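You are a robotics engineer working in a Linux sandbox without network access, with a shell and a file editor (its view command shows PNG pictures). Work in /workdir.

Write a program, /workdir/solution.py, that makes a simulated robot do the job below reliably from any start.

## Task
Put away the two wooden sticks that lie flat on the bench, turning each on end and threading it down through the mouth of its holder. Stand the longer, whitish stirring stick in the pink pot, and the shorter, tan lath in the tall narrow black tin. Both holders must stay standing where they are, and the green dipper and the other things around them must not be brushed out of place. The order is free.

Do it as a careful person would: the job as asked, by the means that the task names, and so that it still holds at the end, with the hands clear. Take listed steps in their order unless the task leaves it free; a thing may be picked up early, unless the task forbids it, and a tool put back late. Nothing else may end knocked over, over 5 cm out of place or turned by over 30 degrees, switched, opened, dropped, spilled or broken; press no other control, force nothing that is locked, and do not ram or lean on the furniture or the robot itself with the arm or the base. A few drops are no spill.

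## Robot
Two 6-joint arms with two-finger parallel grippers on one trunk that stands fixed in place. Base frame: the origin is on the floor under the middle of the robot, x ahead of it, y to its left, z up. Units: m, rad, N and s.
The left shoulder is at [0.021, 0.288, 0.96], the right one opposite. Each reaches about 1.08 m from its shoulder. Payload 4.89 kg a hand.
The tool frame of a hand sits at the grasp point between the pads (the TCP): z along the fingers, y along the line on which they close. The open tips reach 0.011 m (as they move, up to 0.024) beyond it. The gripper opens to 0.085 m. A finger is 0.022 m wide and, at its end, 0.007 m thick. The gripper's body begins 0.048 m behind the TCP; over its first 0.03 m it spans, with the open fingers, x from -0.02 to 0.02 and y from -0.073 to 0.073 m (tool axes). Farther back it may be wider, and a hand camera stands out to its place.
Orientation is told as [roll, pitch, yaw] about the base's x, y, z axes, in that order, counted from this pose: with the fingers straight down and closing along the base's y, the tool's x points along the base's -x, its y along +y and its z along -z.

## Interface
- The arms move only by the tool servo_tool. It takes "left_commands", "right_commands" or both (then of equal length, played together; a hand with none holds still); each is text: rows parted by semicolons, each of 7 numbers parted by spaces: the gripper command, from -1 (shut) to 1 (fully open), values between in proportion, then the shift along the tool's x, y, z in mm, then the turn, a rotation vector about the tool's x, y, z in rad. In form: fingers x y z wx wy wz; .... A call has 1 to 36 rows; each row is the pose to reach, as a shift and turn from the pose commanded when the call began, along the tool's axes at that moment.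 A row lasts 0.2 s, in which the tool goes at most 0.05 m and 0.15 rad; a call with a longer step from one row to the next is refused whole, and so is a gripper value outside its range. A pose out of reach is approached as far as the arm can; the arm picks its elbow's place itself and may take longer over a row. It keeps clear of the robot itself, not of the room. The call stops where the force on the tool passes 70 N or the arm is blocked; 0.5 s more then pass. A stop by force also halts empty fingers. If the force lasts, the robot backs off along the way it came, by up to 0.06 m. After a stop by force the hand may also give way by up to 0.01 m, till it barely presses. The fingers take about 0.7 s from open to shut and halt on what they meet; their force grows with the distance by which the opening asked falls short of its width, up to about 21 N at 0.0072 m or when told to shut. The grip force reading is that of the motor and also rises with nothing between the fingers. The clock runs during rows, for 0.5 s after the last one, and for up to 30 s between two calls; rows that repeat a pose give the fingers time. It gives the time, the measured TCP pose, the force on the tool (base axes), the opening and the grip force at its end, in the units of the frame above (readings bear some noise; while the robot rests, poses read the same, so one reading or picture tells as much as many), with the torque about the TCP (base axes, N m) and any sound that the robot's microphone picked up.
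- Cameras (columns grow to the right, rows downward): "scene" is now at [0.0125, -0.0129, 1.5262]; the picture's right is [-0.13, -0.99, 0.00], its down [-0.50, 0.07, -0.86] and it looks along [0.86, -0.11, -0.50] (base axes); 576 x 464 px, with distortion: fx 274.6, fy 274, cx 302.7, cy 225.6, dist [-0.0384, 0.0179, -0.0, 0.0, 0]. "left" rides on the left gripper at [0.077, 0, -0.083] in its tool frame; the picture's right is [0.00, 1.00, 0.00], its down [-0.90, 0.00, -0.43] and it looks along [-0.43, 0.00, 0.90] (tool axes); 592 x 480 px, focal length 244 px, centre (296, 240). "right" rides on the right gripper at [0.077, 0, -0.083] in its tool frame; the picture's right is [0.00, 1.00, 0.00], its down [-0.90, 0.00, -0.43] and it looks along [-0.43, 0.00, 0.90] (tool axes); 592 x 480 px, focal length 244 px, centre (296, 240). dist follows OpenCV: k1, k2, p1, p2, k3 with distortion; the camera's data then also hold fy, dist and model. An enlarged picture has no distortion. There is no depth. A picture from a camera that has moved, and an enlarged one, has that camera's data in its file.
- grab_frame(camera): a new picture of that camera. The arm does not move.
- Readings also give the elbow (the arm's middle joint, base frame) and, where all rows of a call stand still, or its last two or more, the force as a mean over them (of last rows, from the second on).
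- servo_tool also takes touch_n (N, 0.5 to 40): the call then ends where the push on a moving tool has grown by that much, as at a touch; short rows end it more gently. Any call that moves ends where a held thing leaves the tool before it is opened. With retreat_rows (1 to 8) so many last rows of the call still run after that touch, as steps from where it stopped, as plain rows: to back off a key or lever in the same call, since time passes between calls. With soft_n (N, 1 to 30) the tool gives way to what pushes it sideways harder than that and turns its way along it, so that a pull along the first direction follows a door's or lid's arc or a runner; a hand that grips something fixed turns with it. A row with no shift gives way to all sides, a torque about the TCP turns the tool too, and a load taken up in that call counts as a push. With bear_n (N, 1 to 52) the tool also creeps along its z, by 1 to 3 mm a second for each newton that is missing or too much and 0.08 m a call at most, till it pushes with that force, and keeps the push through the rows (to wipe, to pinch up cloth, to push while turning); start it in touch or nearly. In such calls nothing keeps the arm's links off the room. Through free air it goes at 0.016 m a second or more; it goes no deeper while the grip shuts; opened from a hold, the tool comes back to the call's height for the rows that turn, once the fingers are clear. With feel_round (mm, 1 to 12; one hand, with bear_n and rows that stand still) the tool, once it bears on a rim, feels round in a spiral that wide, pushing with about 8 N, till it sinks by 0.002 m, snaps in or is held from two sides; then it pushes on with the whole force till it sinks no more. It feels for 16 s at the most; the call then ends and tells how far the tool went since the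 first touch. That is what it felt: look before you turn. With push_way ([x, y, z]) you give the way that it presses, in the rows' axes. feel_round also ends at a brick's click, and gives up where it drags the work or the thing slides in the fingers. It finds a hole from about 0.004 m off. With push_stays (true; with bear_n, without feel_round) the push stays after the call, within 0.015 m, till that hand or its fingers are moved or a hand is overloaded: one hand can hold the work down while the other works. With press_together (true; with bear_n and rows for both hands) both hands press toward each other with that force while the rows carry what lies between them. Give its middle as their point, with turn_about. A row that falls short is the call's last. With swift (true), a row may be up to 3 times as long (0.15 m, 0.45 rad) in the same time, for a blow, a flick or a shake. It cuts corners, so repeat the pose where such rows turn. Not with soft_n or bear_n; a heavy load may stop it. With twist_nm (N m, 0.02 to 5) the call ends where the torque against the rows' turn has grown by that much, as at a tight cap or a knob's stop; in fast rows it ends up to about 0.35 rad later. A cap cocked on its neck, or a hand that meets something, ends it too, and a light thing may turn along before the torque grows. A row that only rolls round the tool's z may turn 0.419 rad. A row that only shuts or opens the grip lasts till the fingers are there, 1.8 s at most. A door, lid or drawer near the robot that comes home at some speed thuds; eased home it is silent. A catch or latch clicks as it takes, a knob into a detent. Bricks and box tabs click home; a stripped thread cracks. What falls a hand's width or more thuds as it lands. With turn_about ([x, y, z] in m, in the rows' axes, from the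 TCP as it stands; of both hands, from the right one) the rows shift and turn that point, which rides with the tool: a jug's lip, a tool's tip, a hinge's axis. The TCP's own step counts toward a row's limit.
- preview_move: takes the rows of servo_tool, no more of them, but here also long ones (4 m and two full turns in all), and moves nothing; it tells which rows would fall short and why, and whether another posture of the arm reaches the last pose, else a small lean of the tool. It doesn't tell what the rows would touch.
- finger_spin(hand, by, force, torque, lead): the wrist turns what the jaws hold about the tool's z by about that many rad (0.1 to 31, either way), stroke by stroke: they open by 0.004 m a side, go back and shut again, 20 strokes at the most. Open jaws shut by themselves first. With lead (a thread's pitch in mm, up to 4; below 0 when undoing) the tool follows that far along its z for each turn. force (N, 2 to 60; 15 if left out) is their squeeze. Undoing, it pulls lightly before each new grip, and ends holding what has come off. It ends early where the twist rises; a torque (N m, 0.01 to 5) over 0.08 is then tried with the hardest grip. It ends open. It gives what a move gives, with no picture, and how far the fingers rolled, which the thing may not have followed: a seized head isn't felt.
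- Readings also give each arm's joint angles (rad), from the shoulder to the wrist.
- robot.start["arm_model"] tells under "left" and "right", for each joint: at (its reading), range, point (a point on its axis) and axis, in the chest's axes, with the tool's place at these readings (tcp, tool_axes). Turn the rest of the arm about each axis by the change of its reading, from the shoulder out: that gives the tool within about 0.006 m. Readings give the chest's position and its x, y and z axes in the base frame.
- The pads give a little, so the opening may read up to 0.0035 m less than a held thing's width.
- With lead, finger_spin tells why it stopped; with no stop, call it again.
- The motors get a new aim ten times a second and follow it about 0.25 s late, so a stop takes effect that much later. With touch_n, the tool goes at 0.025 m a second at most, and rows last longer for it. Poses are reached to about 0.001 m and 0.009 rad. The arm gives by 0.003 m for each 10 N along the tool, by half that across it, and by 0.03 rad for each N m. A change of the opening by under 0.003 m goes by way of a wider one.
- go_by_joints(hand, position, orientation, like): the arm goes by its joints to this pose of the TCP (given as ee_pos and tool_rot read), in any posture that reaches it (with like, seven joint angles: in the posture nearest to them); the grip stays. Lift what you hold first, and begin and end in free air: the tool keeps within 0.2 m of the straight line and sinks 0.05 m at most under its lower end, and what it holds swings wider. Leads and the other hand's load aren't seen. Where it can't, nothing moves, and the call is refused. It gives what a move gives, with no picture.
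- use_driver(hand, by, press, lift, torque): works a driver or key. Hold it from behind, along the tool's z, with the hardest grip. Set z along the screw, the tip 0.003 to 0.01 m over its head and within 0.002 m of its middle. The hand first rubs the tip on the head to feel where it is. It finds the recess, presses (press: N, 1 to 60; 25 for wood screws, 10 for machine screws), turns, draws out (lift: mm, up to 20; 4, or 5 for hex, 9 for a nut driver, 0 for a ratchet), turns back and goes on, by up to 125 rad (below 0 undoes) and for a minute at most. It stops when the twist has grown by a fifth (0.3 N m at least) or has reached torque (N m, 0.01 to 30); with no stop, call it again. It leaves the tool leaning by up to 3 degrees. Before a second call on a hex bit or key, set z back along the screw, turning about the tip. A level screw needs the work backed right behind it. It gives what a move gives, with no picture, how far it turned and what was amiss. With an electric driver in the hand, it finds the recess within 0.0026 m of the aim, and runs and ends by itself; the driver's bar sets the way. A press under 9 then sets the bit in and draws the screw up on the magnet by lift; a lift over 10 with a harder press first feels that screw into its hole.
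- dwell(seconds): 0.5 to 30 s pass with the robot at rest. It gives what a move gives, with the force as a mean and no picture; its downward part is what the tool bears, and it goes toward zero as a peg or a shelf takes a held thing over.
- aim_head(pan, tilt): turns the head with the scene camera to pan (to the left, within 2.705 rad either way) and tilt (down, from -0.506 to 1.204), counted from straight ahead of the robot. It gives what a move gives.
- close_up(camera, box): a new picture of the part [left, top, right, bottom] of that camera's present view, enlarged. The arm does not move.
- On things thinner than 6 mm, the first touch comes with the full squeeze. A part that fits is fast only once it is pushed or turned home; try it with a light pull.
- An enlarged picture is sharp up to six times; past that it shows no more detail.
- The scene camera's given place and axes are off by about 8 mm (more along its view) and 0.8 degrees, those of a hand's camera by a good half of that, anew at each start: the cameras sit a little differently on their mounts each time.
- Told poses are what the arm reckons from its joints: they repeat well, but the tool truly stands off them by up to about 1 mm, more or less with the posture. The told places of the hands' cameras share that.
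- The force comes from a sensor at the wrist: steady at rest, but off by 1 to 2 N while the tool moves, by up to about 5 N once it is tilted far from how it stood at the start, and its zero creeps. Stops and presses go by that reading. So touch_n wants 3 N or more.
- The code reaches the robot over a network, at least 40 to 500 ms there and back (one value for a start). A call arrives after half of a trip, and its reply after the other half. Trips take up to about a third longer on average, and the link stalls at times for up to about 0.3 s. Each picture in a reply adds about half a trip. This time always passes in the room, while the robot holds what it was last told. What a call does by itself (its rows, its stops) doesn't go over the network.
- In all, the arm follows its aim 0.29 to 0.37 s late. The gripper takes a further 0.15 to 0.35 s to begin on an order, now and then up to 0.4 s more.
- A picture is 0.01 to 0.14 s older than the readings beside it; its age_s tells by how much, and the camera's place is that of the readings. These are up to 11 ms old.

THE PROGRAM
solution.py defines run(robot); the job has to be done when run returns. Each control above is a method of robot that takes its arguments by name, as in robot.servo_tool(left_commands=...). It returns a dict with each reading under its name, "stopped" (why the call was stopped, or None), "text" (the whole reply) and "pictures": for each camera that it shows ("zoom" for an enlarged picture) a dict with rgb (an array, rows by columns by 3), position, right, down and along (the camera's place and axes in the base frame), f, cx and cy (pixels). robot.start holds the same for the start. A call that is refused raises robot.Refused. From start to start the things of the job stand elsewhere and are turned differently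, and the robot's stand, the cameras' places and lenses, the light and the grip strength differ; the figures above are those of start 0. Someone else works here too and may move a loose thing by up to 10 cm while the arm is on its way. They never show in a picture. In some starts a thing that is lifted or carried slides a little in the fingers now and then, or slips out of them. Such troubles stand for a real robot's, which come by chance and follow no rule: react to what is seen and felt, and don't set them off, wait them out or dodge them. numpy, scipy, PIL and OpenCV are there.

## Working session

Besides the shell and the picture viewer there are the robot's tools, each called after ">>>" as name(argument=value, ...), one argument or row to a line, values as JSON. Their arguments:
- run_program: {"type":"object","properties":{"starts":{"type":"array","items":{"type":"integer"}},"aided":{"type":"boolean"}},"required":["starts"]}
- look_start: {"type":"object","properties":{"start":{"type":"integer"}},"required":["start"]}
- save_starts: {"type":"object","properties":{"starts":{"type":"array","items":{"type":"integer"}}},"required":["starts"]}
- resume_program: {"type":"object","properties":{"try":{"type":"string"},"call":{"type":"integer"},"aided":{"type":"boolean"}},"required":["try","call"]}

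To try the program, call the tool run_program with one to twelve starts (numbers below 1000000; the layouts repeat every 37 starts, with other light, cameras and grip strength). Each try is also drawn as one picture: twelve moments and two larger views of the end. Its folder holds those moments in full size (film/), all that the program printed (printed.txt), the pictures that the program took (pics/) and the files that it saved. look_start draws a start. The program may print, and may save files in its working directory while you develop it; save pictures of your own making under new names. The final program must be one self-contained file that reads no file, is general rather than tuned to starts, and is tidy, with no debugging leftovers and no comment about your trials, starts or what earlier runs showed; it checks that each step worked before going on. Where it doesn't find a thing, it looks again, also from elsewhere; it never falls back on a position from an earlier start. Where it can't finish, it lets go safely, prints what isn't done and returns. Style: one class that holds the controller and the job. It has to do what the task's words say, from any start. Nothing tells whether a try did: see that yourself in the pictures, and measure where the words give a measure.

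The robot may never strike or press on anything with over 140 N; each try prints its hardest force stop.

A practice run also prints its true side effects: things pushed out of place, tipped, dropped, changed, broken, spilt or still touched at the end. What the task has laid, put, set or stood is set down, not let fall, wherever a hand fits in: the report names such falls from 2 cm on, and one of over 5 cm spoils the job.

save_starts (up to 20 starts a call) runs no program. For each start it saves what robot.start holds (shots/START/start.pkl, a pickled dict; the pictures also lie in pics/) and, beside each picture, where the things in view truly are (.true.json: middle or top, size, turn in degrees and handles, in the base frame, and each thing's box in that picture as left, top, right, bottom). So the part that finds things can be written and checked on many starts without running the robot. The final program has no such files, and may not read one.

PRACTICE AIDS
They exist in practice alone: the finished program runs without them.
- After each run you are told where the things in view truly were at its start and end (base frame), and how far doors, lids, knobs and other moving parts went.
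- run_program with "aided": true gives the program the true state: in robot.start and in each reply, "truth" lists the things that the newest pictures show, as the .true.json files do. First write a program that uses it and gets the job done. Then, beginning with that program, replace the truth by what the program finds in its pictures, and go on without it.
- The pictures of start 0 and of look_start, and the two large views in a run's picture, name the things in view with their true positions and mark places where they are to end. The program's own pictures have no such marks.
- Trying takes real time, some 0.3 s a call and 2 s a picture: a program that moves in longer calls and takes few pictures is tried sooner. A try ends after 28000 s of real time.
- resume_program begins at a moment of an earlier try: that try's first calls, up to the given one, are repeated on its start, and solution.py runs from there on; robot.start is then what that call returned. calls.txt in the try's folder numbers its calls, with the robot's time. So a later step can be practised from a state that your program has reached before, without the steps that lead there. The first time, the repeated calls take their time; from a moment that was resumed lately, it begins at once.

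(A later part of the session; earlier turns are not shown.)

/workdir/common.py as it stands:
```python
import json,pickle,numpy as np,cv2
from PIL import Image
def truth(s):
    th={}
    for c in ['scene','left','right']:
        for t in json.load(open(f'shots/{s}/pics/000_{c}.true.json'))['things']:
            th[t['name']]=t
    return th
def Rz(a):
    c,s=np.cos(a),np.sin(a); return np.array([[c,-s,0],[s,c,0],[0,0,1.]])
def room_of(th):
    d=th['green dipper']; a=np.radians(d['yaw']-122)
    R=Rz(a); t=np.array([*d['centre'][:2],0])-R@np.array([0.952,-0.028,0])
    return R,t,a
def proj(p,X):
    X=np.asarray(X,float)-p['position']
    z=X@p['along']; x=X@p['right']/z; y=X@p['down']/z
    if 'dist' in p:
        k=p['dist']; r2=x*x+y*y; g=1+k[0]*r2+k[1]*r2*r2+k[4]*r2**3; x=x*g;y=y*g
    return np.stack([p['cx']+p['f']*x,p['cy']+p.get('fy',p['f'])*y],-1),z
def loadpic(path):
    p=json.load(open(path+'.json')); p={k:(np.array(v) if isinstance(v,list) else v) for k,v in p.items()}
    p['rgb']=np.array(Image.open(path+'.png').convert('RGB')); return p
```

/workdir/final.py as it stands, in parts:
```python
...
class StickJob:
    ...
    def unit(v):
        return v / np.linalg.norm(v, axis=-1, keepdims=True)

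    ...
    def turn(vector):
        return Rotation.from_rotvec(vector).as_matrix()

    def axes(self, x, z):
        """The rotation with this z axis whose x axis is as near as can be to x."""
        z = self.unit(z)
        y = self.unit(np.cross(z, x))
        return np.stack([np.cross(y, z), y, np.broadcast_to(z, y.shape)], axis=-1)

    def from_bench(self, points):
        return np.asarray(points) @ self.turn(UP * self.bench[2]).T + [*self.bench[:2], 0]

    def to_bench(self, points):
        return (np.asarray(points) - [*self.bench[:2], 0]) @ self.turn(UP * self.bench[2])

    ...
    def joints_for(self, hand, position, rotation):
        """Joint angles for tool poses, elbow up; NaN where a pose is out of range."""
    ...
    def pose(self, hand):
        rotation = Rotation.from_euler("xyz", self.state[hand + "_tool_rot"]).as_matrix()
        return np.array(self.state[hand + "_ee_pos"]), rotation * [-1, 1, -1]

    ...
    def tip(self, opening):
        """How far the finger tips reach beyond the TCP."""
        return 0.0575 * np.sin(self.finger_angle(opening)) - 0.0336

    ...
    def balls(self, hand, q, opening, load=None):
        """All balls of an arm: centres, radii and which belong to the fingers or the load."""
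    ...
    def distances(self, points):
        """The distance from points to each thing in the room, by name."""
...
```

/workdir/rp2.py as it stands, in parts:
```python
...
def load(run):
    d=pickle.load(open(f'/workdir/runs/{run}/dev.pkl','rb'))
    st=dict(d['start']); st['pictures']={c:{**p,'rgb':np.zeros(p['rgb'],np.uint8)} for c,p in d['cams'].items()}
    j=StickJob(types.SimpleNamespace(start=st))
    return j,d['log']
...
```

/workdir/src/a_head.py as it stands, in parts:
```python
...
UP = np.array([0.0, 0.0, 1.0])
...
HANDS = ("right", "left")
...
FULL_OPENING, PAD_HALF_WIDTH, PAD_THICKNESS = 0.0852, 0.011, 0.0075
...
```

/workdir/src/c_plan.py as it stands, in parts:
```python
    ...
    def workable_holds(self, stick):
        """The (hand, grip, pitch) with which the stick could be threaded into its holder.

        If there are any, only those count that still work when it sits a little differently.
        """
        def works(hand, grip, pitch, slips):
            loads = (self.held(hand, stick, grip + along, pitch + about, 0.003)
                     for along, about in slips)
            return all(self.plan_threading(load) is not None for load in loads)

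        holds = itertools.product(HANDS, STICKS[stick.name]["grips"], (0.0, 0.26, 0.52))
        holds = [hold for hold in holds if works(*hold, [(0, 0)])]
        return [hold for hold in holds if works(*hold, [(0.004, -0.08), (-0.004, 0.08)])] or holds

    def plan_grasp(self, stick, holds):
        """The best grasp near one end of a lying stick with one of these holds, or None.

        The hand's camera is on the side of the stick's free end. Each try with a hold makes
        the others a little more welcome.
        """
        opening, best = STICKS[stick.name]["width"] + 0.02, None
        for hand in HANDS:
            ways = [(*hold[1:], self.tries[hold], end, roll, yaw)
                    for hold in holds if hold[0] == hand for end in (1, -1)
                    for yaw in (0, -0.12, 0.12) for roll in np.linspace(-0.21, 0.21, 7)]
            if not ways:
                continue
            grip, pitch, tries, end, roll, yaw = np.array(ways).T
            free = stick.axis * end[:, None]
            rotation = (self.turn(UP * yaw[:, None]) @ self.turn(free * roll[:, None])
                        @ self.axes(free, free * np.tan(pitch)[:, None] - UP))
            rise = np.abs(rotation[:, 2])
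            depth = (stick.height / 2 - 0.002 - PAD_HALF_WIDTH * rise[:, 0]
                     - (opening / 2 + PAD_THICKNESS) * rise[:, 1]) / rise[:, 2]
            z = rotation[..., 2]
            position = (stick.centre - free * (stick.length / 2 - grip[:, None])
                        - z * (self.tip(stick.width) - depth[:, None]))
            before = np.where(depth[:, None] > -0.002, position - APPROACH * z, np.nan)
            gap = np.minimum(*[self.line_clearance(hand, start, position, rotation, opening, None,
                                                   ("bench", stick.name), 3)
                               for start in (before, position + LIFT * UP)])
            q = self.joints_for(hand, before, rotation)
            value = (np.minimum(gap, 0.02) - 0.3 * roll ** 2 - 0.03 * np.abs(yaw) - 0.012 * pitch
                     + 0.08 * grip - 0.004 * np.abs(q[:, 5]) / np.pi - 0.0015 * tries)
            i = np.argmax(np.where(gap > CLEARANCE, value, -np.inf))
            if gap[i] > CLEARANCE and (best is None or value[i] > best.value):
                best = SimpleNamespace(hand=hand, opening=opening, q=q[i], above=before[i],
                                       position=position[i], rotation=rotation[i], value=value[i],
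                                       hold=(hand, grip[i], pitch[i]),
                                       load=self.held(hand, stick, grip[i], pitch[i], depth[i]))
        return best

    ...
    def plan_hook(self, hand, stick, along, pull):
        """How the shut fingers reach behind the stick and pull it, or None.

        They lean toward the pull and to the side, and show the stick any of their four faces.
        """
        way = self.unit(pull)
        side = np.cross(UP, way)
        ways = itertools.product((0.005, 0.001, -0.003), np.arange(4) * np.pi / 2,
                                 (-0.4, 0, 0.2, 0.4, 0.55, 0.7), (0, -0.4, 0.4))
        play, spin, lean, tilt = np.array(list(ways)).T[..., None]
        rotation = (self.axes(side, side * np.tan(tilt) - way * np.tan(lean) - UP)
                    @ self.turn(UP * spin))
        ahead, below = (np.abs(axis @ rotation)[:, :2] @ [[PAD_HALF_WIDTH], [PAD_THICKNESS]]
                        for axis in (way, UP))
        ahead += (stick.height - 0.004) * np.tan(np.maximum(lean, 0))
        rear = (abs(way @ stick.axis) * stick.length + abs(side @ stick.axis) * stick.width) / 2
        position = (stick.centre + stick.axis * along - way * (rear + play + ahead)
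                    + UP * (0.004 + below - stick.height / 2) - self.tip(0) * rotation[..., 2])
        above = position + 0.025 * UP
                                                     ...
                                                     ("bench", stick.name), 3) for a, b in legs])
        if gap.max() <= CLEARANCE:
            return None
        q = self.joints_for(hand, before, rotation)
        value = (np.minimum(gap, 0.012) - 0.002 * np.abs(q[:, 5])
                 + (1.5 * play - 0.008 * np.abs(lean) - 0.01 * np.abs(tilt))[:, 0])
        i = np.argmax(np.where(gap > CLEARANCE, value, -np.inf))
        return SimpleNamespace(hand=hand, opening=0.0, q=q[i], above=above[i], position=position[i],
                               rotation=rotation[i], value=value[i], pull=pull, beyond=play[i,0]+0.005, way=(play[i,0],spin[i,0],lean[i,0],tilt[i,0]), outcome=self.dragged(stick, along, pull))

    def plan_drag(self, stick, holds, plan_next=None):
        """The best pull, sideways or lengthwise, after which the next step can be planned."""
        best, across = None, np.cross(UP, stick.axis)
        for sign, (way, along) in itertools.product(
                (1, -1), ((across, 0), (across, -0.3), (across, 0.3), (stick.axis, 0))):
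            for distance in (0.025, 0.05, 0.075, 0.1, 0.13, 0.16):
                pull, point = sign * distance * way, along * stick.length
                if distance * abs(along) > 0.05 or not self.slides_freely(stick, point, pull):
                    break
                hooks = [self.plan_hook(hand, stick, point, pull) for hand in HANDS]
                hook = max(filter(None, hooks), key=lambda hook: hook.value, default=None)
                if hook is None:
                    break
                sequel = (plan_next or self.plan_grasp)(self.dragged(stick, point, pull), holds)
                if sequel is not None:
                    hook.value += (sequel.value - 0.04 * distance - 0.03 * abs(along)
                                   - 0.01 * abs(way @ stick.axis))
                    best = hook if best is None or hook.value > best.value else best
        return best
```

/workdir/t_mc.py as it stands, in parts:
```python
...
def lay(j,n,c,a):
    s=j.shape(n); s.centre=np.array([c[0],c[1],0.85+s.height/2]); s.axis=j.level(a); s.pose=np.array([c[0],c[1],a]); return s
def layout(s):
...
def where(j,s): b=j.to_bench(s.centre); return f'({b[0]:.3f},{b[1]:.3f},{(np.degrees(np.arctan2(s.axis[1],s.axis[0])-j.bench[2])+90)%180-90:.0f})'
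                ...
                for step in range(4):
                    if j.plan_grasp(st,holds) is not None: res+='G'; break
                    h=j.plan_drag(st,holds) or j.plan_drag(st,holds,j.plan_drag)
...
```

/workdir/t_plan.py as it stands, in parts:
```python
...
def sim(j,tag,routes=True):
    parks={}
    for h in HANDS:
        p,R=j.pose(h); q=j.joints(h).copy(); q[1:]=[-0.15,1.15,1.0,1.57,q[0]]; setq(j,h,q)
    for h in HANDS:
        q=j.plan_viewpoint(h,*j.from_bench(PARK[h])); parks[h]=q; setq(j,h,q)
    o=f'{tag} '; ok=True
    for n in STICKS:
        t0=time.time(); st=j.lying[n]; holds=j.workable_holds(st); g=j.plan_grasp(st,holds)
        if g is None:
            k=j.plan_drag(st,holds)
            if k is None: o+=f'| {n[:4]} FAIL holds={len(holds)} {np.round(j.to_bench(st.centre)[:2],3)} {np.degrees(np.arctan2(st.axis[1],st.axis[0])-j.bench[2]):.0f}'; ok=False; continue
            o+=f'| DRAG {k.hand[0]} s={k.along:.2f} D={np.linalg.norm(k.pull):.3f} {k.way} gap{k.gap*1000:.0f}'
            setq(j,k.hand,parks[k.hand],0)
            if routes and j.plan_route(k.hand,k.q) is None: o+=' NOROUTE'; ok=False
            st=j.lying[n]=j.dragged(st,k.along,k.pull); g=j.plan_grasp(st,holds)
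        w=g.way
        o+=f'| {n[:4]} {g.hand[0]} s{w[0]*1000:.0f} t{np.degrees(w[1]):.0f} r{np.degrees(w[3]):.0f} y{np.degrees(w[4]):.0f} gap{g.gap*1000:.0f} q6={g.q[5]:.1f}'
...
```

View /workdir/runs/013_start0/film.png

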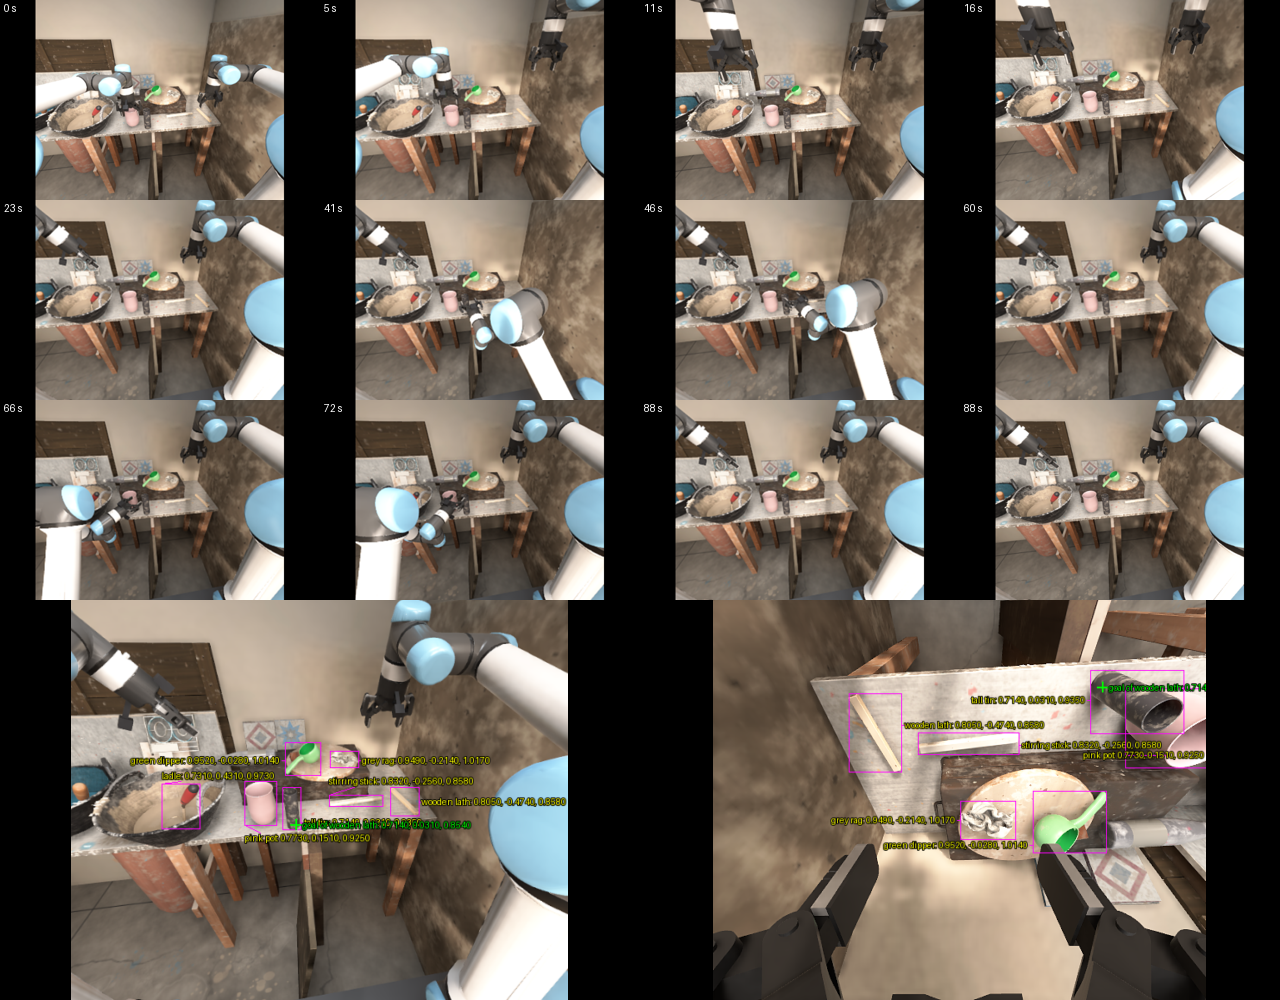

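```bash
cd /workdir && cut -c1-220 runs/013_start0/calls.txt | tail -22; cat > t26.py <<'EOF'
from rp2 import *
for r in sorted(glob.glob('runs/01[12]*')):
    j,L=load(r[5:])
    print(r,[np.abs([e['state'][h+'_force'] for e in L]).max(0).round(1).tolist() for h in HANDS])
EOF
python3 t26.py
```

```text
22 35.1 s servo_tool
23 36.9 s servo_tool
24 38.9 s servo_tool
25 40.7 s servo_tool
26 42.7 s servo_tool
27 44.5 s servo_tool
28 46.5 s servo_tool
29 48.3 s servo_tool
30 50.2 s servo_tool
31 52.1 s servo_tool
32 54.1 s servo_tool
33 60.1 s servo_tool
34 66.0 s servo_tool
35 67.9 s servo_tool
36 69.7 s servo_tool
37 71.7 s servo_tool
38 73.5 s servo_tool
39 75.5 s servo_tool
40 77.2 s servo_tool
41 79.2 s servo_tool
42 81.0 s servo_tool
43 88.0 s servo_tool
runs/011_start1036 [[0.9, 4.1, 1.0], [1.0, 2.1, 1.7]]
runs/011_start1046 [[1.3, 1.8, 1.2], [2.0, 1.4, 2.0]]
runs/012_start1099 [[2.2, 2.3, 1.7], [1.3, 2.3, 1.5]]
runs/012_start1100 [[2.3, 0.8, 3.7], [1.5, 1.1, 0.7]]
runs/012_start1101 [[3.0, 1.2, 1.3], [1.4, 1.0, 1.4]]
runs/012_start1102 [[1.3, 2.1, 2.3], [4.1, 1.1, 4.2]]
runs/012_start1103 [[1.5, 1.4, 1.5], [0.8, 1.1, 1.5]]
runs/012_start1104 [[1.2, 2.1, 3.1], [0.5, 0.7, 0.6]]
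runs/012_start1105 [[2.3, 4.0, 1.5], [1.1, 0.6, 1.3]]
runs/012_start1106 [[5.3, 3.6, 1.6], [1.1, 0.6, 0.9]]
runs/012_start1107 [[2.6, 7.6, 2.3], [2.0, 0.3, 2.6]]
runs/012_start1108 [[1.0, 1.2, 2.3], [1.2, 2.1, 1.2]]
runs/012_start1109 [[4.7, 2.0, 2.0], [1.2, 0.6, 1.9]]
runs/012_start1119 [[0.9, 0.9, 0.9], [4.5, 5.4, 1.6]]
```

```bash
cd /workdir && export OMP_NUM_THREADS=1 OPENBLAS_NUM_THREADS=1; time (python3 t_mc.py 0 8 > a.txt & python3 t_mc.py 1 8 > b.txt; wait); cat a.txt b.txt | awk '{print $2,$5}' | sort | uniq -c; grep -h "FAIL\|ddG\|tG\|td" a.txt b.txt; awk '$3==0 && $5!="G"' a.txt b.txt | sort -n
```

```text
      4 lath FAIL
    207 lath G
     74 lath dG
      6 lath ddG
      4 lath tG
      1 lath tdG
      5 stir FAIL
    135 stir G
      7 stir dG
      1 stir tG
10 lath 6 6 ddG (0.263,0.162,1) 0.2 2.0 (0.348,0.088,49) r [0.005, 1.571, 0.7, 0.0] pull 0.050 ax0 r [0.005, 0.0, 0.7, 0.0] pull 0.130 ax0
10 lath 7 6 tG (0.329,0.142,6) 0.2 0.2 (0.364,0.109,47) r [-0.003, 0.0, 0.7, 0.0] pull 0.100 ax0
18 lath 2 6 ddG (0.269,0.140,-37) 0.2 1.0 (0.264,0.175,-37) r [0.005, 3.142, -0.4, 0.4] pull 0.025 ax1 r [0.005, 1.571, 0.2, 0.4] pull 0.025 ax0
22 stir 1 18 FAIL (0.158,0.475,-83) 0.6 0.3 (0.158,0.475,-83)
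28 lath 1 6 ddG (0.374,0.097,-16) 0.2 0.5 (0.375,0.073,9) r [0.005, 1.571, 0.7, -0.4] pull 0.025 ax0 r [0.005, 1.571, 0.55, -0.4] pull 0.025 ax0
28 lath 3 6 tdG (0.371,0.137,12) 0.2 0.9 (0.382,0.088,12) r [-0.003, 0.0, 0.55, -0.4] pull 0.025 ax0 r [0.005, 0.0, 0.55, -0.4] pull 0.025 ax0
28 lath 4 6 tG (0.327,0.091,-25) 0.2 0.3 (0.332,0.055,8) r [-0.003, 0.0, 0.7, -0.4] pull 0.075 ax0
28 lath 5 6 ddG (0.324,0.109,-16) 0.2 2.2 (0.331,0.074,20) r [0.005, 1.571, 0.7, 0.0] pull 0.025 ax0 r [0.005, 0.0, 0.7, -0.4] pull 0.050 ax0
28 lath 7 6 ddG (0.256,0.115,-22) 0.2 5.5 (0.268,0.055,11) r [0.005, 1.571, 0.7, 0.0] pull 0.025 ax0 r [0.005, 0.0, 0.55, 0.0] pull 0.075 ax0
30 stir 3 18 FAIL (0.126,0.510,-68) 0.5 0.3 (0.126,0.510,-68)
1 lath 0 6 tG (0.130,0.338,73) 0.2 0.8 (0.153,0.341,-84) r [-0.003, 3.142, 0.55, 0.0] pull 0.050 ax0
1 lath 2 6 FAIL (0.163,0.403,-84) 0.2 1.6 (0.163,0.403,-84)
3 lath 7 6 ddG (0.213,0.163,-2) 0.2 5.8 (0.291,0.067,39) r [0.005, 1.571, 0.7, 0.0] pull 0.075 ax0 r [0.005, 1.571, 0.55, 0.0] pull 0.100 ax0
9 lath 7 2 tG (0.196,0.083,12) 0.1 0.1 (0.206,0.035,12) l [-0.003, 0.0, 0.55, -0.4] pull 0.050 ax0
11 stir 3 18 FAIL (0.151,0.435,-84) 0.6 0.4 (0.151,0.435,-84)
21 lath 4 6 FAIL (0.353,0.175,-2) 0.2 0.4 (0.353,0.175,-2)
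21 lath 6 6 FAIL (0.367,0.163,-7) 0.2 0.3 (0.367,0.163,-7)
25 lath 4 6 FAIL (0.264,0.193,-23) 0.2 0.7 (0.264,0.193,-23)
25 stir 2 18 FAIL (0.163,0.534,-86) 0.6 0.4 (0.163,0.534,-86)
35 stir 0 18 tG (0.092,0.454,47) 0.6 1.4 (0.154,0.453,89) r [-0.003, 1.571, 0.7, 0.0] pull 0.130 ax0
35 stir 1 18 FAIL (0.165,0.396,89) 0.6 2.9 (0.165,0.396,89)
1 lath 0 6 tG (0.130,0.338,73) 0.2 0.8 (0.153,0.341,-84) r [-0.003, 3.142, 0.55, 0.0] pull 0.050 ax0
2 lath 0 6 dG (0.233,0.117,-36) 0.2 0.6 (0.246,0.055,12) r [0.005, 1.571, 0.7, 0.0] pull 0.130 ax0
3 lath 0 6 dG (0.188,0.115,28) 0.2 1.2 (0.212,0.071,28) r [0.005, 1.571, 0.7, 0.0] pull 0.050 ax0
8 stir 0 18 dG (0.097,0.434,-49) 0.6 2.2 (0.144,0.440,-84) r [0.005, 1.571, 0.7, 0.0] pull 0.100 ax0
9 lath 0 2 dG (0.137,0.120,16) 0.1 0.6 (0.158,0.048,16) l [0.005, 1.571, 0.55, -0.4] pull 0.075 ax0
10 lath 0 6 dG (0.223,0.131,-7) 0.2 0.6 (0.279,0.079,47) r [0.005, 1.571, 0.7, 0.4] pull 0.160 ax0
13 lath 0 6 dG (0.175,0.150,-11) 0.2 1.2 (0.165,0.101,-11) r [0.005, 0.0, 0.4, 0.0] pull 0.050 ax0
14 lath 0 6 dG (0.094,0.174,-3) 0.2 1.5 (0.089,0.075,-3) r [0.005, 0.0, 0.55, 0.0] pull 0.100 ax0
25 stir 0 18 dG (0.093,0.448,58) 0.6 0.9 (0.141,0.451,-87) r [0.005, 1.571, 0.7, 0.0] pull 0.100 ax0
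28 lath 0 6 dG (0.277,0.152,10) 0.2 0.7 (0.285,0.103,10) r [0.005, 0.0, 0.55, -0.4] pull 0.050 ax0
35 stir 0 18 tG (0.092,0.454,47) 0.6 1.4 (0.154,0.453,89) r [-0.003, 1.571, 0.7, 0.0] pull 0.130 ax0
36 lath 0 6 dG (0.080,0.181,81) 0.2 1.6 (0.154,0.170,81) r [0.005, 1.571, 0.4, 0.0] pull 0.075 ax0
real	1m16.686s
user	2m22.049s
sys	0m3.627s
```

```bash
cd /workdir && cat > t27.py <<'EOF'
from t_mc import *
def at(j,n,x,y,deg): j.lying[n]=lay(j,n,j.from_bench([x,y,0]),np.radians(deg)+j.bench[2]); return j.lying[n]
def why(j,hand,p,R,w,t):
    qm,qM=j.q_min,j.q_max
    j.q_min=qm-9;j.q_max=qM+9; q=j.joints_for(hand,p,R); j.q_min,j.q_max=qm,qM
    if np.isnan(q).any(): return -999,'IK'
    bad=[(int(i),round(float(q[i]),2)) for i in np.where((q<qm)|(q>qM))[0]]
    c,r,iw=j.balls(hand,q,w,None)
    d={n:(np.where(iw,1,d)-r) if n in t else (d-r) for n,d in j.distances(c).items()}
    n=min(d,key=lambda n:d[n].min()); k=d[n].argmin()
    return (-500 if bad else d[n].min()*1000),f'{bad} {n[:4]} #{k} r{r[k]*1000:.0f} {j.to_bench(c[k]).round(3).tolist()} {d[n].min()*1000:.0f}'
def hookdetail(j,hand,stick,along,pull,top=6):
    self=j
    way = self.unit(pull); side = np.cross(UP, way)
    ways = np.array(list(itertools.product((0.001,), np.arange(4) * np.pi / 2,np.arange(-0.2,1.0,0.1), np.arange(-0.8,0.81,0.2))))
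    play, spin, lean, tilt = ways.T[..., None]
    rotation = (self.axes(side, side * np.tan(tilt) - way * np.tan(lean) - UP) @ self.turn(UP * spin))
    ahead, below = (np.abs(axis @ rotation)[:, :2] @ [[PAD_HALF_WIDTH], [PAD_THICKNESS]] for axis in (way, UP))
    ahead += (stick.height - 0.004) * np.tan(np.maximum(lean, 0))
    rear = (abs(way @ stick.axis) * stick.length + abs(side @ stick.axis) * stick.width) / 2
    position = (stick.centre + stick.axis * along - way * (rear + play + ahead) + UP * (0.004 + below - stick.height / 2) - self.tip(0) * rotation[..., 2])
    out=[]
    for k in range(len(ways)):
        a=[why(j,hand,p,rotation[k],0,('bench',stick.name)) for p in (position[k],position[k]+pull)]
        out.append((min(x[0] for x in a),ways[k].round(2).tolist(),[x[1] for x in a]))
    for sp in np.arange(4)*np.pi/2:
        for o in sorted([o for o in out if abs(o[1][1]-sp)<.1],key=lambda o:-o[0])[:2]: print(f'{o[0]:.0f}',o[1:])
if __name__=='__main__':
    j=layout(21); s=at(j,'lath',0.353,0.175,-2)
    for al in (-0.07,): print('alley',al); hookdetail(j,'right',s,al,-0.03*np.cross(UP,s.axis))
    print('alley axial'); hookdetail(j,'right',s,0,-0.05*s.axis)
    j=layout(35); s=j.lying['stirring stick']
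    for al in (-0.075,-0.11): print('35',al); hookdetail(j,'right',s,al,0.05*np.cross(UP,s.axis))
    j=layout(1); s=j.lying['lath']; print(s.axis)
    for al in (0.06,0.085): print('1',al); hookdetail(j,'right',s,al,-0.05*np.cross(UP,s.axis))
EOF
python3 t27.py
```

```text
alley -0.07
-28 ([0.0, 0.0, -0.2, 0.8], ['[] furn #30 r8 [0.226, 0.268, 0.92] -28', '[] furn #30 r8 [0.225, 0.238, 0.92] 2'])
-65 ([0.0, 0.0, 0.3, -0.0], ['[] furn #15 r46 [0.155, -0.004, 1.115] -39', '[] furn #15 r46 [0.15, -0.03, 1.116] -65'])
-6 ([0.0, 1.57, 0.1, 0.8], ['[] furn #42 r19 [0.204, 0.234, 0.943] -5', '[] furn #15 r46 [-0.005, 0.028, 0.974] -6'])
-9 ([0.0, 1.57, 0.0, 0.2], ['[] furn #42 r19 [0.263, 0.238, 0.967] -9', '[] furn #15 r46 [0.112, 0.04, 1.096] 5'])
-10 ([0.0, 3.14, 0.1, 0.8], ['[] furn #39 r8 [0.215, 0.25, 0.927] -10', '[] furn #15 r46 [-0.005, 0.025, 0.976] -9'])
-12 ([0.0, 3.14, 0.1, 0.6], ['[] furn #39 r8 [0.228, 0.248, 0.938] -8', '[] furn #15 r46 [0.023, 0.022, 1.024] -12'])
-16 ([0.0, 4.71, 0.1, 0.2], ['[] furn #45 r21 [0.263, 0.27, 0.981] -14', '[] furn #15 r46 [0.107, 0.019, 1.097] -16'])
-19 ([0.0, 4.71, 0.1, -0.0], ['[] furn #45 r21 [0.286, 0.269, 0.982] -13', '[] furn #15 r46 [0.159, 0.016, 1.121] -19'])
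alley axial
-500 ([0.0, 0.0, 0.9, -0.4], ['[(2, 0.08)] furn #15 r46 [0.179, -0.02, 0.945] -55', '[] furn #15 r46 [0.127, -0.018, 0.945] -52'])
-500 ([0.0, 0.0, 0.9, -0.2], ['[(2, 0.23)] furn #15 r46 [0.18, 0.01, 0.947] -24', '[] furn #15 r46 [0.129, 0.013, 0.947] -22'])
-500 ([0.0, 1.57, 0.9, -0.2], ['[(2, 0.19)] furn #15 r46 [0.182, 0.01, 0.95] -24', '[] furn #15 r46 [0.131, 0.013, 0.95] -22'])
-500 ([0.0, 1.57, 0.9, -0.0], ['[(2, 0.19)] furn #39 r8 [0.402, 0.229, 0.914] -16', '[] furn #35 r8 [0.361, 0.23, 0.925] -28'])
-500 ([0.0, 3.14, 0.9, -0.4], ['[(2, 0.08)] furn #15 r46 [0.179, -0.02, 0.945] -55', '[] furn #15 r46 [0.127, -0.018, 0.945] -52'])
-500 ([0.0, 3.14, 0.9, -0.2], ['[(2, 0.23)] furn #45 r21 [0.376, 0.24, 0.941] -30', '[] furn #45 r21 [0.326, 0.241, 0.941] -30'])
-500 ([0.0, 4.71, 0.9, -0.2], ['[(2, 0.19), (5, 3.06)] furn #15 r46 [0.182, 0.01, 0.95] -24', '[(5, 3.05)] furn #15 r46 [0.131, 0.013, 0.95] -22'])
-500 ([0.0, 4.71, 0.9, -0.0], ['[(2, 0.19), (5, 3.08)] furn #26 r8 [0.402, 0.229, 0.914] -16', '[(5, 3.08)] furn #30 r8 [0.361, 0.23, 0.925] -28'])
35 -0.075
-27 ([0.0, 0.0, -0.2, -0.2], ['[] furn #35 r8 [0.171, 0.538, 0.958] 8', '[] furn #39 r8 [0.221, 0.551, 0.955] -27'])
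-30 ([0.0, 0.0, -0.2, -0.0], ['[] furn #40 r28 [0.13, 0.528, 0.966] 8', '[] furn #41 r40 [0.157, 0.527, 0.991] -30'])
-47 ([0.0, 1.57, -0.2, 0.2], ['[] furn #45 r21 [0.186, 0.504, 0.989] -30', '[] furn #45 r21 [0.236, 0.503, 0.989] -47'])
-48 ([0.0, 1.57, -0.2, -0.0], ['[] furn #45 r21 [0.187, 0.527, 0.99] -29', '[] furn #45 r21 [0.237, 0.526, 0.99] -48'])
-27 ([0.0, 3.14, -0.2, -0.2], ['[] furn #30 r8 [0.171, 0.538, 0.958] 8', '[] furn #26 r8 [0.221, 0.551, 0.955] -27'])
-30 ([0.0, 3.14, -0.2, -0.0], ['[] furn #31 r28 [0.13, 0.528, 0.966] 8', '[] furn #41 r40 [0.157, 0.527, 0.991] -30'])
-19 ([0.0, 4.71, -0.2, -0.2], ['[] tin #22 r46 [0.095, 0.565, 1.036] 8', '[] furn #42 r19 [0.196, 0.549, 0.974] -19'])
-22 ([0.0, 4.71, -0.2, -0.4], ['[] tin #22 r46 [0.098, 0.6, 1.027] -12', '[] furn #42 r19 [0.198, 0.57, 0.969] -22'])
35 -0.11
-26 ([0.0, 0.0, -0.2, -0.0], ['[] tin #22 r46 [0.098, 0.563, 1.037] 12', '[] furn #35 r8 [0.221, 0.554, 0.956] -26'])
-27 ([0.0, 0.0, -0.2, -0.2], ['[] tin #22 r46 [0.099, 0.6, 1.036] -8', '[] furn #39 r8 [0.222, 0.586, 0.955] -27'])
-48 ([0.0, 1.57, -0.2, 0.2], ['[] furn #45 r21 [0.187, 0.539, 0.989] -30', '[] furn #45 r21 [0.237, 0.538, 0.989] -48'])
-48 ([0.0, 1.57, -0.2, -0.0], ['[] furn #45 r21 [0.187, 0.562, 0.99] -20', '[] furn #45 r21 [0.237, 0.561, 0.99] -48'])
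-26 ([0.0, 3.14, -0.2, -0.0], ['[] tin #22 r46 [0.098, 0.563, 1.037] 12', '[] furn #26 r8 [0.221, 0.568, 0.956] -26'])
-27 ([0.0, 3.14, -0.2, -0.2], ['[] tin #22 r46 [0.099, 0.6, 1.036] -8', '[] furn #26 r8 [0.222, 0.586, 0.955] -27'])
-19 ([0.0, 4.71, -0.2, -0.2], ['[] tin #22 r46 [0.096, 0.6, 1.036] -11', '[] furn #42 r19 [0.197, 0.584, 0.974] -19'])
-20 ([0.0, 4.71, -0.2, -0.0], ['[] tin #22 r46 [0.095, 0.564, 1.038] 9', '[] furn #42 r19 [0.196, 0.562, 0.975] -20'])
[ 0.1045 -0.9945  0.    ]
1 0.06
4 ([0.0, 0.0, 0.6, -0.0], ['[] furn #49 r4 [0.187, 0.277, 0.864] 4', '[] benc #33 r8 [0.085, 0.28, 0.886] 28'])
4 ([0.0, 0.0, 0.6, 0.2], ['[] furn #49 r4 [0.187, 0.277, 0.866] 4', '[] benc #33 r8 [0.086, 0.288, 0.885] 27'])
-0 ([0.0, 1.57, 0.4, -0.0], ['[] furn #42 r19 [0.177, 0.283, 0.978] -0', '[] lath #32 r10 [0.127, 0.285, 0.903] 33'])
-0 ([0.0, 1.57, 0.4, 0.2], ['[] furn #46 r4 [0.191, 0.281, 0.867] -0', '[] lath #32 r10 [0.128, 0.293, 0.902] 31'])
4 ([0.0, 3.14, 0.6, -0.0], ['[] furn #53 r4 [0.187, 0.277, 0.864] 4', '[] benc #24 r8 [0.087, 0.266, 0.886] 28'])
4 ([0.0, 3.14, 0.6, 0.2], ['[] furn #53 r4 [0.187, 0.277, 0.866] 4', '[] benc #28 r8 [0.086, 0.288, 0.885] 27'])
-2 ([0.0, 4.71, 0.4, -0.4], ['[] furn #56 r4 [0.193, 0.279, 0.866] -2', '[] furn #15 r46 [-0.068, 0.044, 1.061] 9'])
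-2 ([0.0, 4.71, 0.6, -0.2], ['[] furn #56 r4 [0.193, 0.28, 0.868] -2', '[] benc #32 r10 [0.109, 0.26, 0.89] 30'])
1 0.085
2 ([0.0, 0.0, 0.6, -0.0], ['[] furn #49 r4 [0.189, 0.252, 0.864] 2', '[] benc #33 r8 [0.088, 0.255, 0.886] 28'])
1 ([0.0, 0.0, 0.6, 0.2], ['[] furn #49 r4 [0.19, 0.253, 0.866] 1', '[] benc #33 r8 [0.089, 0.264, 0.885] 27'])
-3 ([0.0, 1.57, 0.4, -0.0], ['[] furn #42 r19 [0.179, 0.258, 0.978] -3', '[] lath #32 r10 [0.13, 0.26, 0.903] 33'])
-3 ([0.0, 1.57, 0.4, 0.2], ['[] furn #46 r4 [0.194, 0.256, 0.867] -3', '[] lath #32 r10 [0.131, 0.268, 0.902] 31'])
2 ([0.0, 3.14, 0.6, -0.0], ['[] furn #53 r4 [0.189, 0.252, 0.864] 2', '[] benc #24 r8 [0.089, 0.241, 0.886] 28'])
1 ([0.0, 3.14, 0.6, 0.2], ['[] furn #53 r4 [0.19, 0.253, 0.866] 1', '[] benc #28 r8 [0.089, 0.264, 0.885] 27'])
-3 ([0.0, 4.71, 0.4, -0.0], ['[] furn #56 r4 [0.194, 0.255, 0.865] -3', '[] furn #45 r21 [0.167, 0.256, 1.0] 18'])
-3 ([0.0, 4.71, 0.5, -0.0], ['[] furn #56 r4 [0.194, 0.256, 0.866] -3', '[] furn #45 r21 [0.153, 0.255, 1.003] 30'])
```

```bash
cd /workdir && python3 - <<'EOF'
p='src/c_plan.py'; s=open(p).read()
s=s.replace('(0.0, 0.26, 0.52))','(0.0, 0.26, 0.52, 0.78))')
s=s.replace('''                    for yaw in (0, -0.12, 0.12) for roll in np.linspace(-0.21, 0.21, 7)]''','''                    for yaw in np.linspace(-0.24, 0.24, 5) for roll in np.linspace(-0.21, 0.21, 7)]''')
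s=s.replace('depth[:, None] > -0.002','depth[:, None] > -0.0062')
s=s.replace('''            value = (np.minimum(gap, 0.02) - 0.3 * roll ** 2 - 0.03 * np.abs(yaw) - 0.012 * pitch
                     + 0.08 * grip - 0.004 * np.abs(q[:, 5]) / np.pi - 0.0015 * tries)''','''            value = (np.minimum(gap, 0.02) - 0.3 * (roll ** 2 + yaw ** 2) + 0.08 * grip + depth
                     - 0.01 * pitch ** 2 - 0.004 * np.abs(q[:, 5]) / np.pi - 0.0015 * tries)''')
s=s.replace('''        ways = itertools.product((0.005, 0.001, -0.003), np.arange(4) * np.pi / 2,
                                 (-0.4, 0, 0.2, 0.4, 0.55, 0.7), (0, -0.4, 0.4))
        play, spin, lean, tilt = np.array(list(ways)).T[..., None]
''','''        ways = itertools.product((0.015, 0.01, 0.005, 0.002), np.arange(4) * np.pi / 2,
                                 (-0.4, 0, 0.2, 0.35, 0.5, 0.6, 0.7, 0.8), (0, -0.4, 0.4, -0.8, 0.8))
        beyond, spin, lean, tilt = np.array(list(ways)).T[..., None]
''')
s=s.replace('''        ahead += (stick.height - 0.004) * np.tan(np.maximum(lean, 0))
''','''        play = np.minimum(beyond - (stick.height - 0.004) * np.tan(np.maximum(lean, 0)), 0.006)
''')
s=s.replace('(rear + play + ahead)','(rear + beyond + ahead)')
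s=s.replace('beyond=play[i,0]+0.005, way=(play[i,0],','beyond=beyond[i,0], way=(beyond[i,0],')
s=s.replace('''        for sign, (way, along) in itertools.product(
                (1, -1), ((across, 0), (across, -0.3), (across, 0.3), (stick.axis, 0))):
''','''        ways = [(across, along) for along in (0, -0.25, 0.25, -0.42, 0.42)] + [(stick.axis, 0)]
        for sign, (way, along) in itertools.product((1, -1), ways):
''')
open(p,'w').write(s)
p='t_mc.py'; s=open(p).read()
s=s.replace("if j.plan_grasp(st,holds) is not None: res+='G'; break","g=j.plan_grasp(st,holds)\n                    if g is not None: res+='G' if g.hold[2]<0.6 else 'H'; info+=f' | {g.hold[0][0]} g{g.hold[1]} p{g.hold[2]} d{j.tip(st.width)-g.load.pose[0]:.4f} yaw{np.arcsin(j.unit(np.cross(UP,g.rotation[:,1]))@np.cross(UP,st.axis)):.2f}'; break")
open(p,'w').write(s)
EOF
export OMP_NUM_THREADS=1 OPENBLAS_NUM_THREADS=1; time (python3 t_mc.py 0 8 > a.txt & python3 t_mc.py 1 8 > b.txt; wait); cat a.txt b.txt | awk '{print $2,$5}' | sort | uniq -c; grep -h "FAIL\|dd\|tG\|td\| H" a.txt b.txt; awk '$3==0 && ($5!="G" || $2=="lath")' a.txt b.txt | sort -n
```

```text
      1 lath FAIL
    227 lath G
      5 lath H
     60 lath dG
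      2 lath dH
      1 lath ddG
      1 stir FAIL
    141 stir G
      1 stir H
      4 stir dG
      1 stir ddG
10 lath 6 8 ddG (0.241,0.181,-5) 0.2 17.0 (0.348,0.088,49) r [0.015, 1.571, 0.7, 0.0] pull 0.050 ax0 r [0.015, 1.571, 0.7, 0.0] pull 0.160 ax0 | r g0.017 p0.0 d0.0060 yaw0.12
20 stir 2 24 H (0.137,0.500,74) 0.7 0.1 (0.137,0.500,74) | r g0.03 p0.78 d-0.0017 yaw-0.00
22 stir 1 23 ddG (0.092,0.542,62) 0.7 15.5 (0.158,0.475,-83) r [0.01, 0.0, 0.0, -0.8] pull 0.075 ax1 r [0.005, 1.571, 0.8, 0.0] pull 0.100 ax0 | r g0.07 p0.0 d0.0065 yaw-0.00
32 lath 1 8 H (0.232,0.166,-48) 0.3 0.0 (0.232,0.166,-48) | r g0.017 p0.78 d-0.0051 yaw0.24
7 lath 2 8 H (0.163,0.234,-7) 0.3 0.0 (0.163,0.234,-7) | l g0.017 p0.78 d-0.0024 yaw-0.00
19 lath 4 8 H (0.116,0.051,-17) 0.2 0.0 (0.116,0.051,-17) | r g0.017 p0.78 d-0.0051 yaw-0.24
19 lath 6 8 H (0.194,0.060,-20) 0.2 0.0 (0.194,0.060,-20) | r g0.017 p0.78 d-0.0051 yaw-0.12
21 lath 4 8 FAIL (0.353,0.175,-2) 0.2 1.9 (0.353,0.175,-2)
25 lath 6 8 H (0.201,0.056,-25) 0.3 0.0 (0.201,0.056,-25) | r g0.017 p0.78 d-0.0024 yaw-0.12
25 stir 2 24 FAIL (0.163,0.534,-86) 0.7 3.1 (0.163,0.534,-86)
0 lath 0 8 G (0.128,0.105,13) 0.3 0.0 (0.128,0.105,13) | r g0.017 p0.0 d0.0003 yaw0.00
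1 lath 0 8 dG (0.125,0.338,73) 0.2 3.1 (0.153,0.341,-84) r [0.01, 3.142, 0.6, 0.0] pull 0.050 ax0 | r g0.017 p0.0 d0.0060 yaw0.00
2 lath 0 8 dG (0.234,0.111,-29) 0.3 3.2 (0.246,0.055,12) r [0.015, 0.0, 0.6, 0.0] pull 0.100 ax0 | r g0.017 p0.26 d0.0033 yaw0.00
3 lath 0 8 G (0.212,0.071,28) 0.2 0.0 (0.212,0.071,28) | r g0.017 p0.0 d0.0003 yaw-0.24
4 lath 0 8 G (0.135,0.126,-83) 0.3 0.0 (0.135,0.126,-83) | r g0.017 p0.0 d0.0060 yaw0.00
5 lath 0 8 G (0.135,0.113,-30) 0.3 0.0 (0.135,0.113,-30) | r g0.017 p0.26 d0.0033 yaw-0.00
6 lath 0 8 G (0.104,0.098,-31) 0.3 0.0 (0.104,0.098,-31) | r g0.017 p0.26 d0.0033 yaw-0.00
7 lath 0 8 G (0.163,0.169,-1) 0.3 0.0 (0.163,0.169,-1) | r g0.017 p0.26 d0.0013 yaw0.00
8 lath 0 8 G (0.222,0.124,-6) 0.3 0.0 (0.222,0.124,-6) | r g0.017 p0.26 d-0.0007 yaw-0.00
8 stir 0 24 dG (0.070,0.432,-84) 0.8 8.5 (0.144,0.440,-84) r [0.015, 1.571, 0.8, 0.0] pull 0.075 ax0 | r g0.07 p0.0 d0.0065 yaw-0.00
9 lath 0 3 dG (0.137,0.120,16) 0.2 2.9 (0.158,0.048,16) l [0.015, 1.571, 0.5, -0.4] pull 0.075 ax0 | l g0.017 p0.26 d0.0033 yaw-0.12
10 lath 0 8 dG (0.259,0.098,70) 0.2 2.1 (0.279,0.079,47) r [0.015, 0.0, 0.5, 0.0] pull 0.050 ax0 | r g0.017 p0.0 d0.0041 yaw0.00
11 lath 0 8 G (0.070,0.185,-50) 0.2 0.0 (0.070,0.185,-50) | r g0.017 p0.0 d0.0060 yaw0.00
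12 lath 0 8 G (0.151,0.106,34) 0.3 0.0 (0.151,0.106,34) | r g0.017 p0.0 d0.0022 yaw-0.00
13 lath 0 8 G (0.165,0.101,-11) 0.3 0.0 (0.165,0.101,-11) | r g0.017 p0.52 d-0.0016 yaw0.24
14 lath 0 8 G (0.089,0.075,-3) 0.2 0.0 (0.089,0.075,-3) | r g0.017 p0.52 d-0.0060 yaw0.12
15 lath 0 8 G (0.097,0.175,70) 0.3 0.0 (0.097,0.175,70) | r g0.017 p0.0 d0.0060 yaw-0.12
16 lath 0 8 G (0.122,0.183,-84) 0.2 0.0 (0.122,0.183,-84) | r g0.017 p0.0 d0.0041 yaw0.00
17 lath 0 8 G (0.056,0.170,-51) 0.3 0.0 (0.056,0.170,-51) | r g0.017 p0.0 d0.0060 yaw-0.00
18 lath 0 8 G (0.181,0.121,-42) 0.2 0.0 (0.181,0.121,-42) | r g0.017 p0.26 d0.0033 yaw-0.00
19 lath 0 8 G (0.142,0.117,-11) 0.2 0.0 (0.142,0.117,-11) | r g0.017 p0.0 d0.0003 yaw-0.12
20 lath 0 8 G (0.161,0.131,38) 0.3 0.0 (0.161,0.131,38) | r g0.017 p0.0 d0.0060 yaw0.12
21 lath 0 8 G (0.305,0.138,-11) 0.2 0.0 (0.305,0.138,-11) | r g0.017 p0.26 d0.0033 yaw-0.12
22 lath 0 8 G (0.209,0.100,61) 0.3 0.0 (0.209,0.100,61) | r g0.017 p0.0 d0.0041 yaw0.00
23 lath 0 8 G (0.188,0.094,54) 0.2 0.0 (0.188,0.094,54) | r g0.017 p0.0 d0.0041 yaw-0.00
24 lath 0 8 G (0.223,0.099,81) 0.3 0.0 (0.223,0.099,81) | r g0.017 p0.0 d0.0060 yaw-0.00
25 lath 0 8 G (0.264,0.105,-22) 0.3 0.0 (0.264,0.105,-22) | r g0.017 p0.52 d0.0006 yaw-0.00
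26 lath 0 8 G (0.089,0.110,65) 0.3 0.0 (0.089,0.110,65) | r g0.017 p0.0 d0.0060 yaw-0.00
27 lath 0 8 G (0.060,0.163,52) 0.2 0.0 (0.060,0.163,52) | r g0.017 p0.0 d0.0060 yaw0.00
28 lath 0 8 dG (0.272,0.176,10) 0.2 2.2 (0.285,0.103,10) r [0.015, 0.0, 0.5, -0.4] pull 0.075 ax0 | r g0.017 p0.0 d0.0041 yaw-0.00
29 lath 0 6 G (0.229,0.152,19) 0.2 0.0 (0.229,0.152,19) | r g0.017 p0.0 d0.0003 yaw0.00
30 lath 0 8 G (0.023,0.237,-83) 0.3 0.0 (0.023,0.237,-83) | r g0.017 p0.0 d0.0060 yaw-0.00
31 lath 0 8 G (0.108,0.312,72) 0.2 0.0 (0.108,0.312,72) | r g0.017 p0.0 d0.0060 yaw0.00
32 lath 0 8 G (0.198,0.096,-48) 0.3 0.0 (0.198,0.096,-48) | r g0.017 p0.26 d0.0033 yaw0.00
33 lath 0 8 G (0.259,0.106,61) 0.2 0.0 (0.259,0.106,61) | r g0.017 p0.0 d0.0003 yaw0.00
34 lath 0 8 G (0.072,0.200,-20) 0.3 0.0 (0.072,0.200,-20) | r g0.017 p0.0 d0.0060 yaw0.00
35 lath 0 8 G (0.306,0.159,8) 0.3 0.0 (0.306,0.159,8) | r g0.017 p0.0 d0.0022 yaw-0.00
36 lath 0 8 dG (0.080,0.181,81) 0.3 5.7 (0.154,0.170,81) r [0.015, 1.571, 0.35, 0.0] pull 0.075 ax0 | r g0.017 p0.0 d0.0060 yaw-0.00
real	2m52.810s
user	4m25.714s
sys	0m13.017s
```

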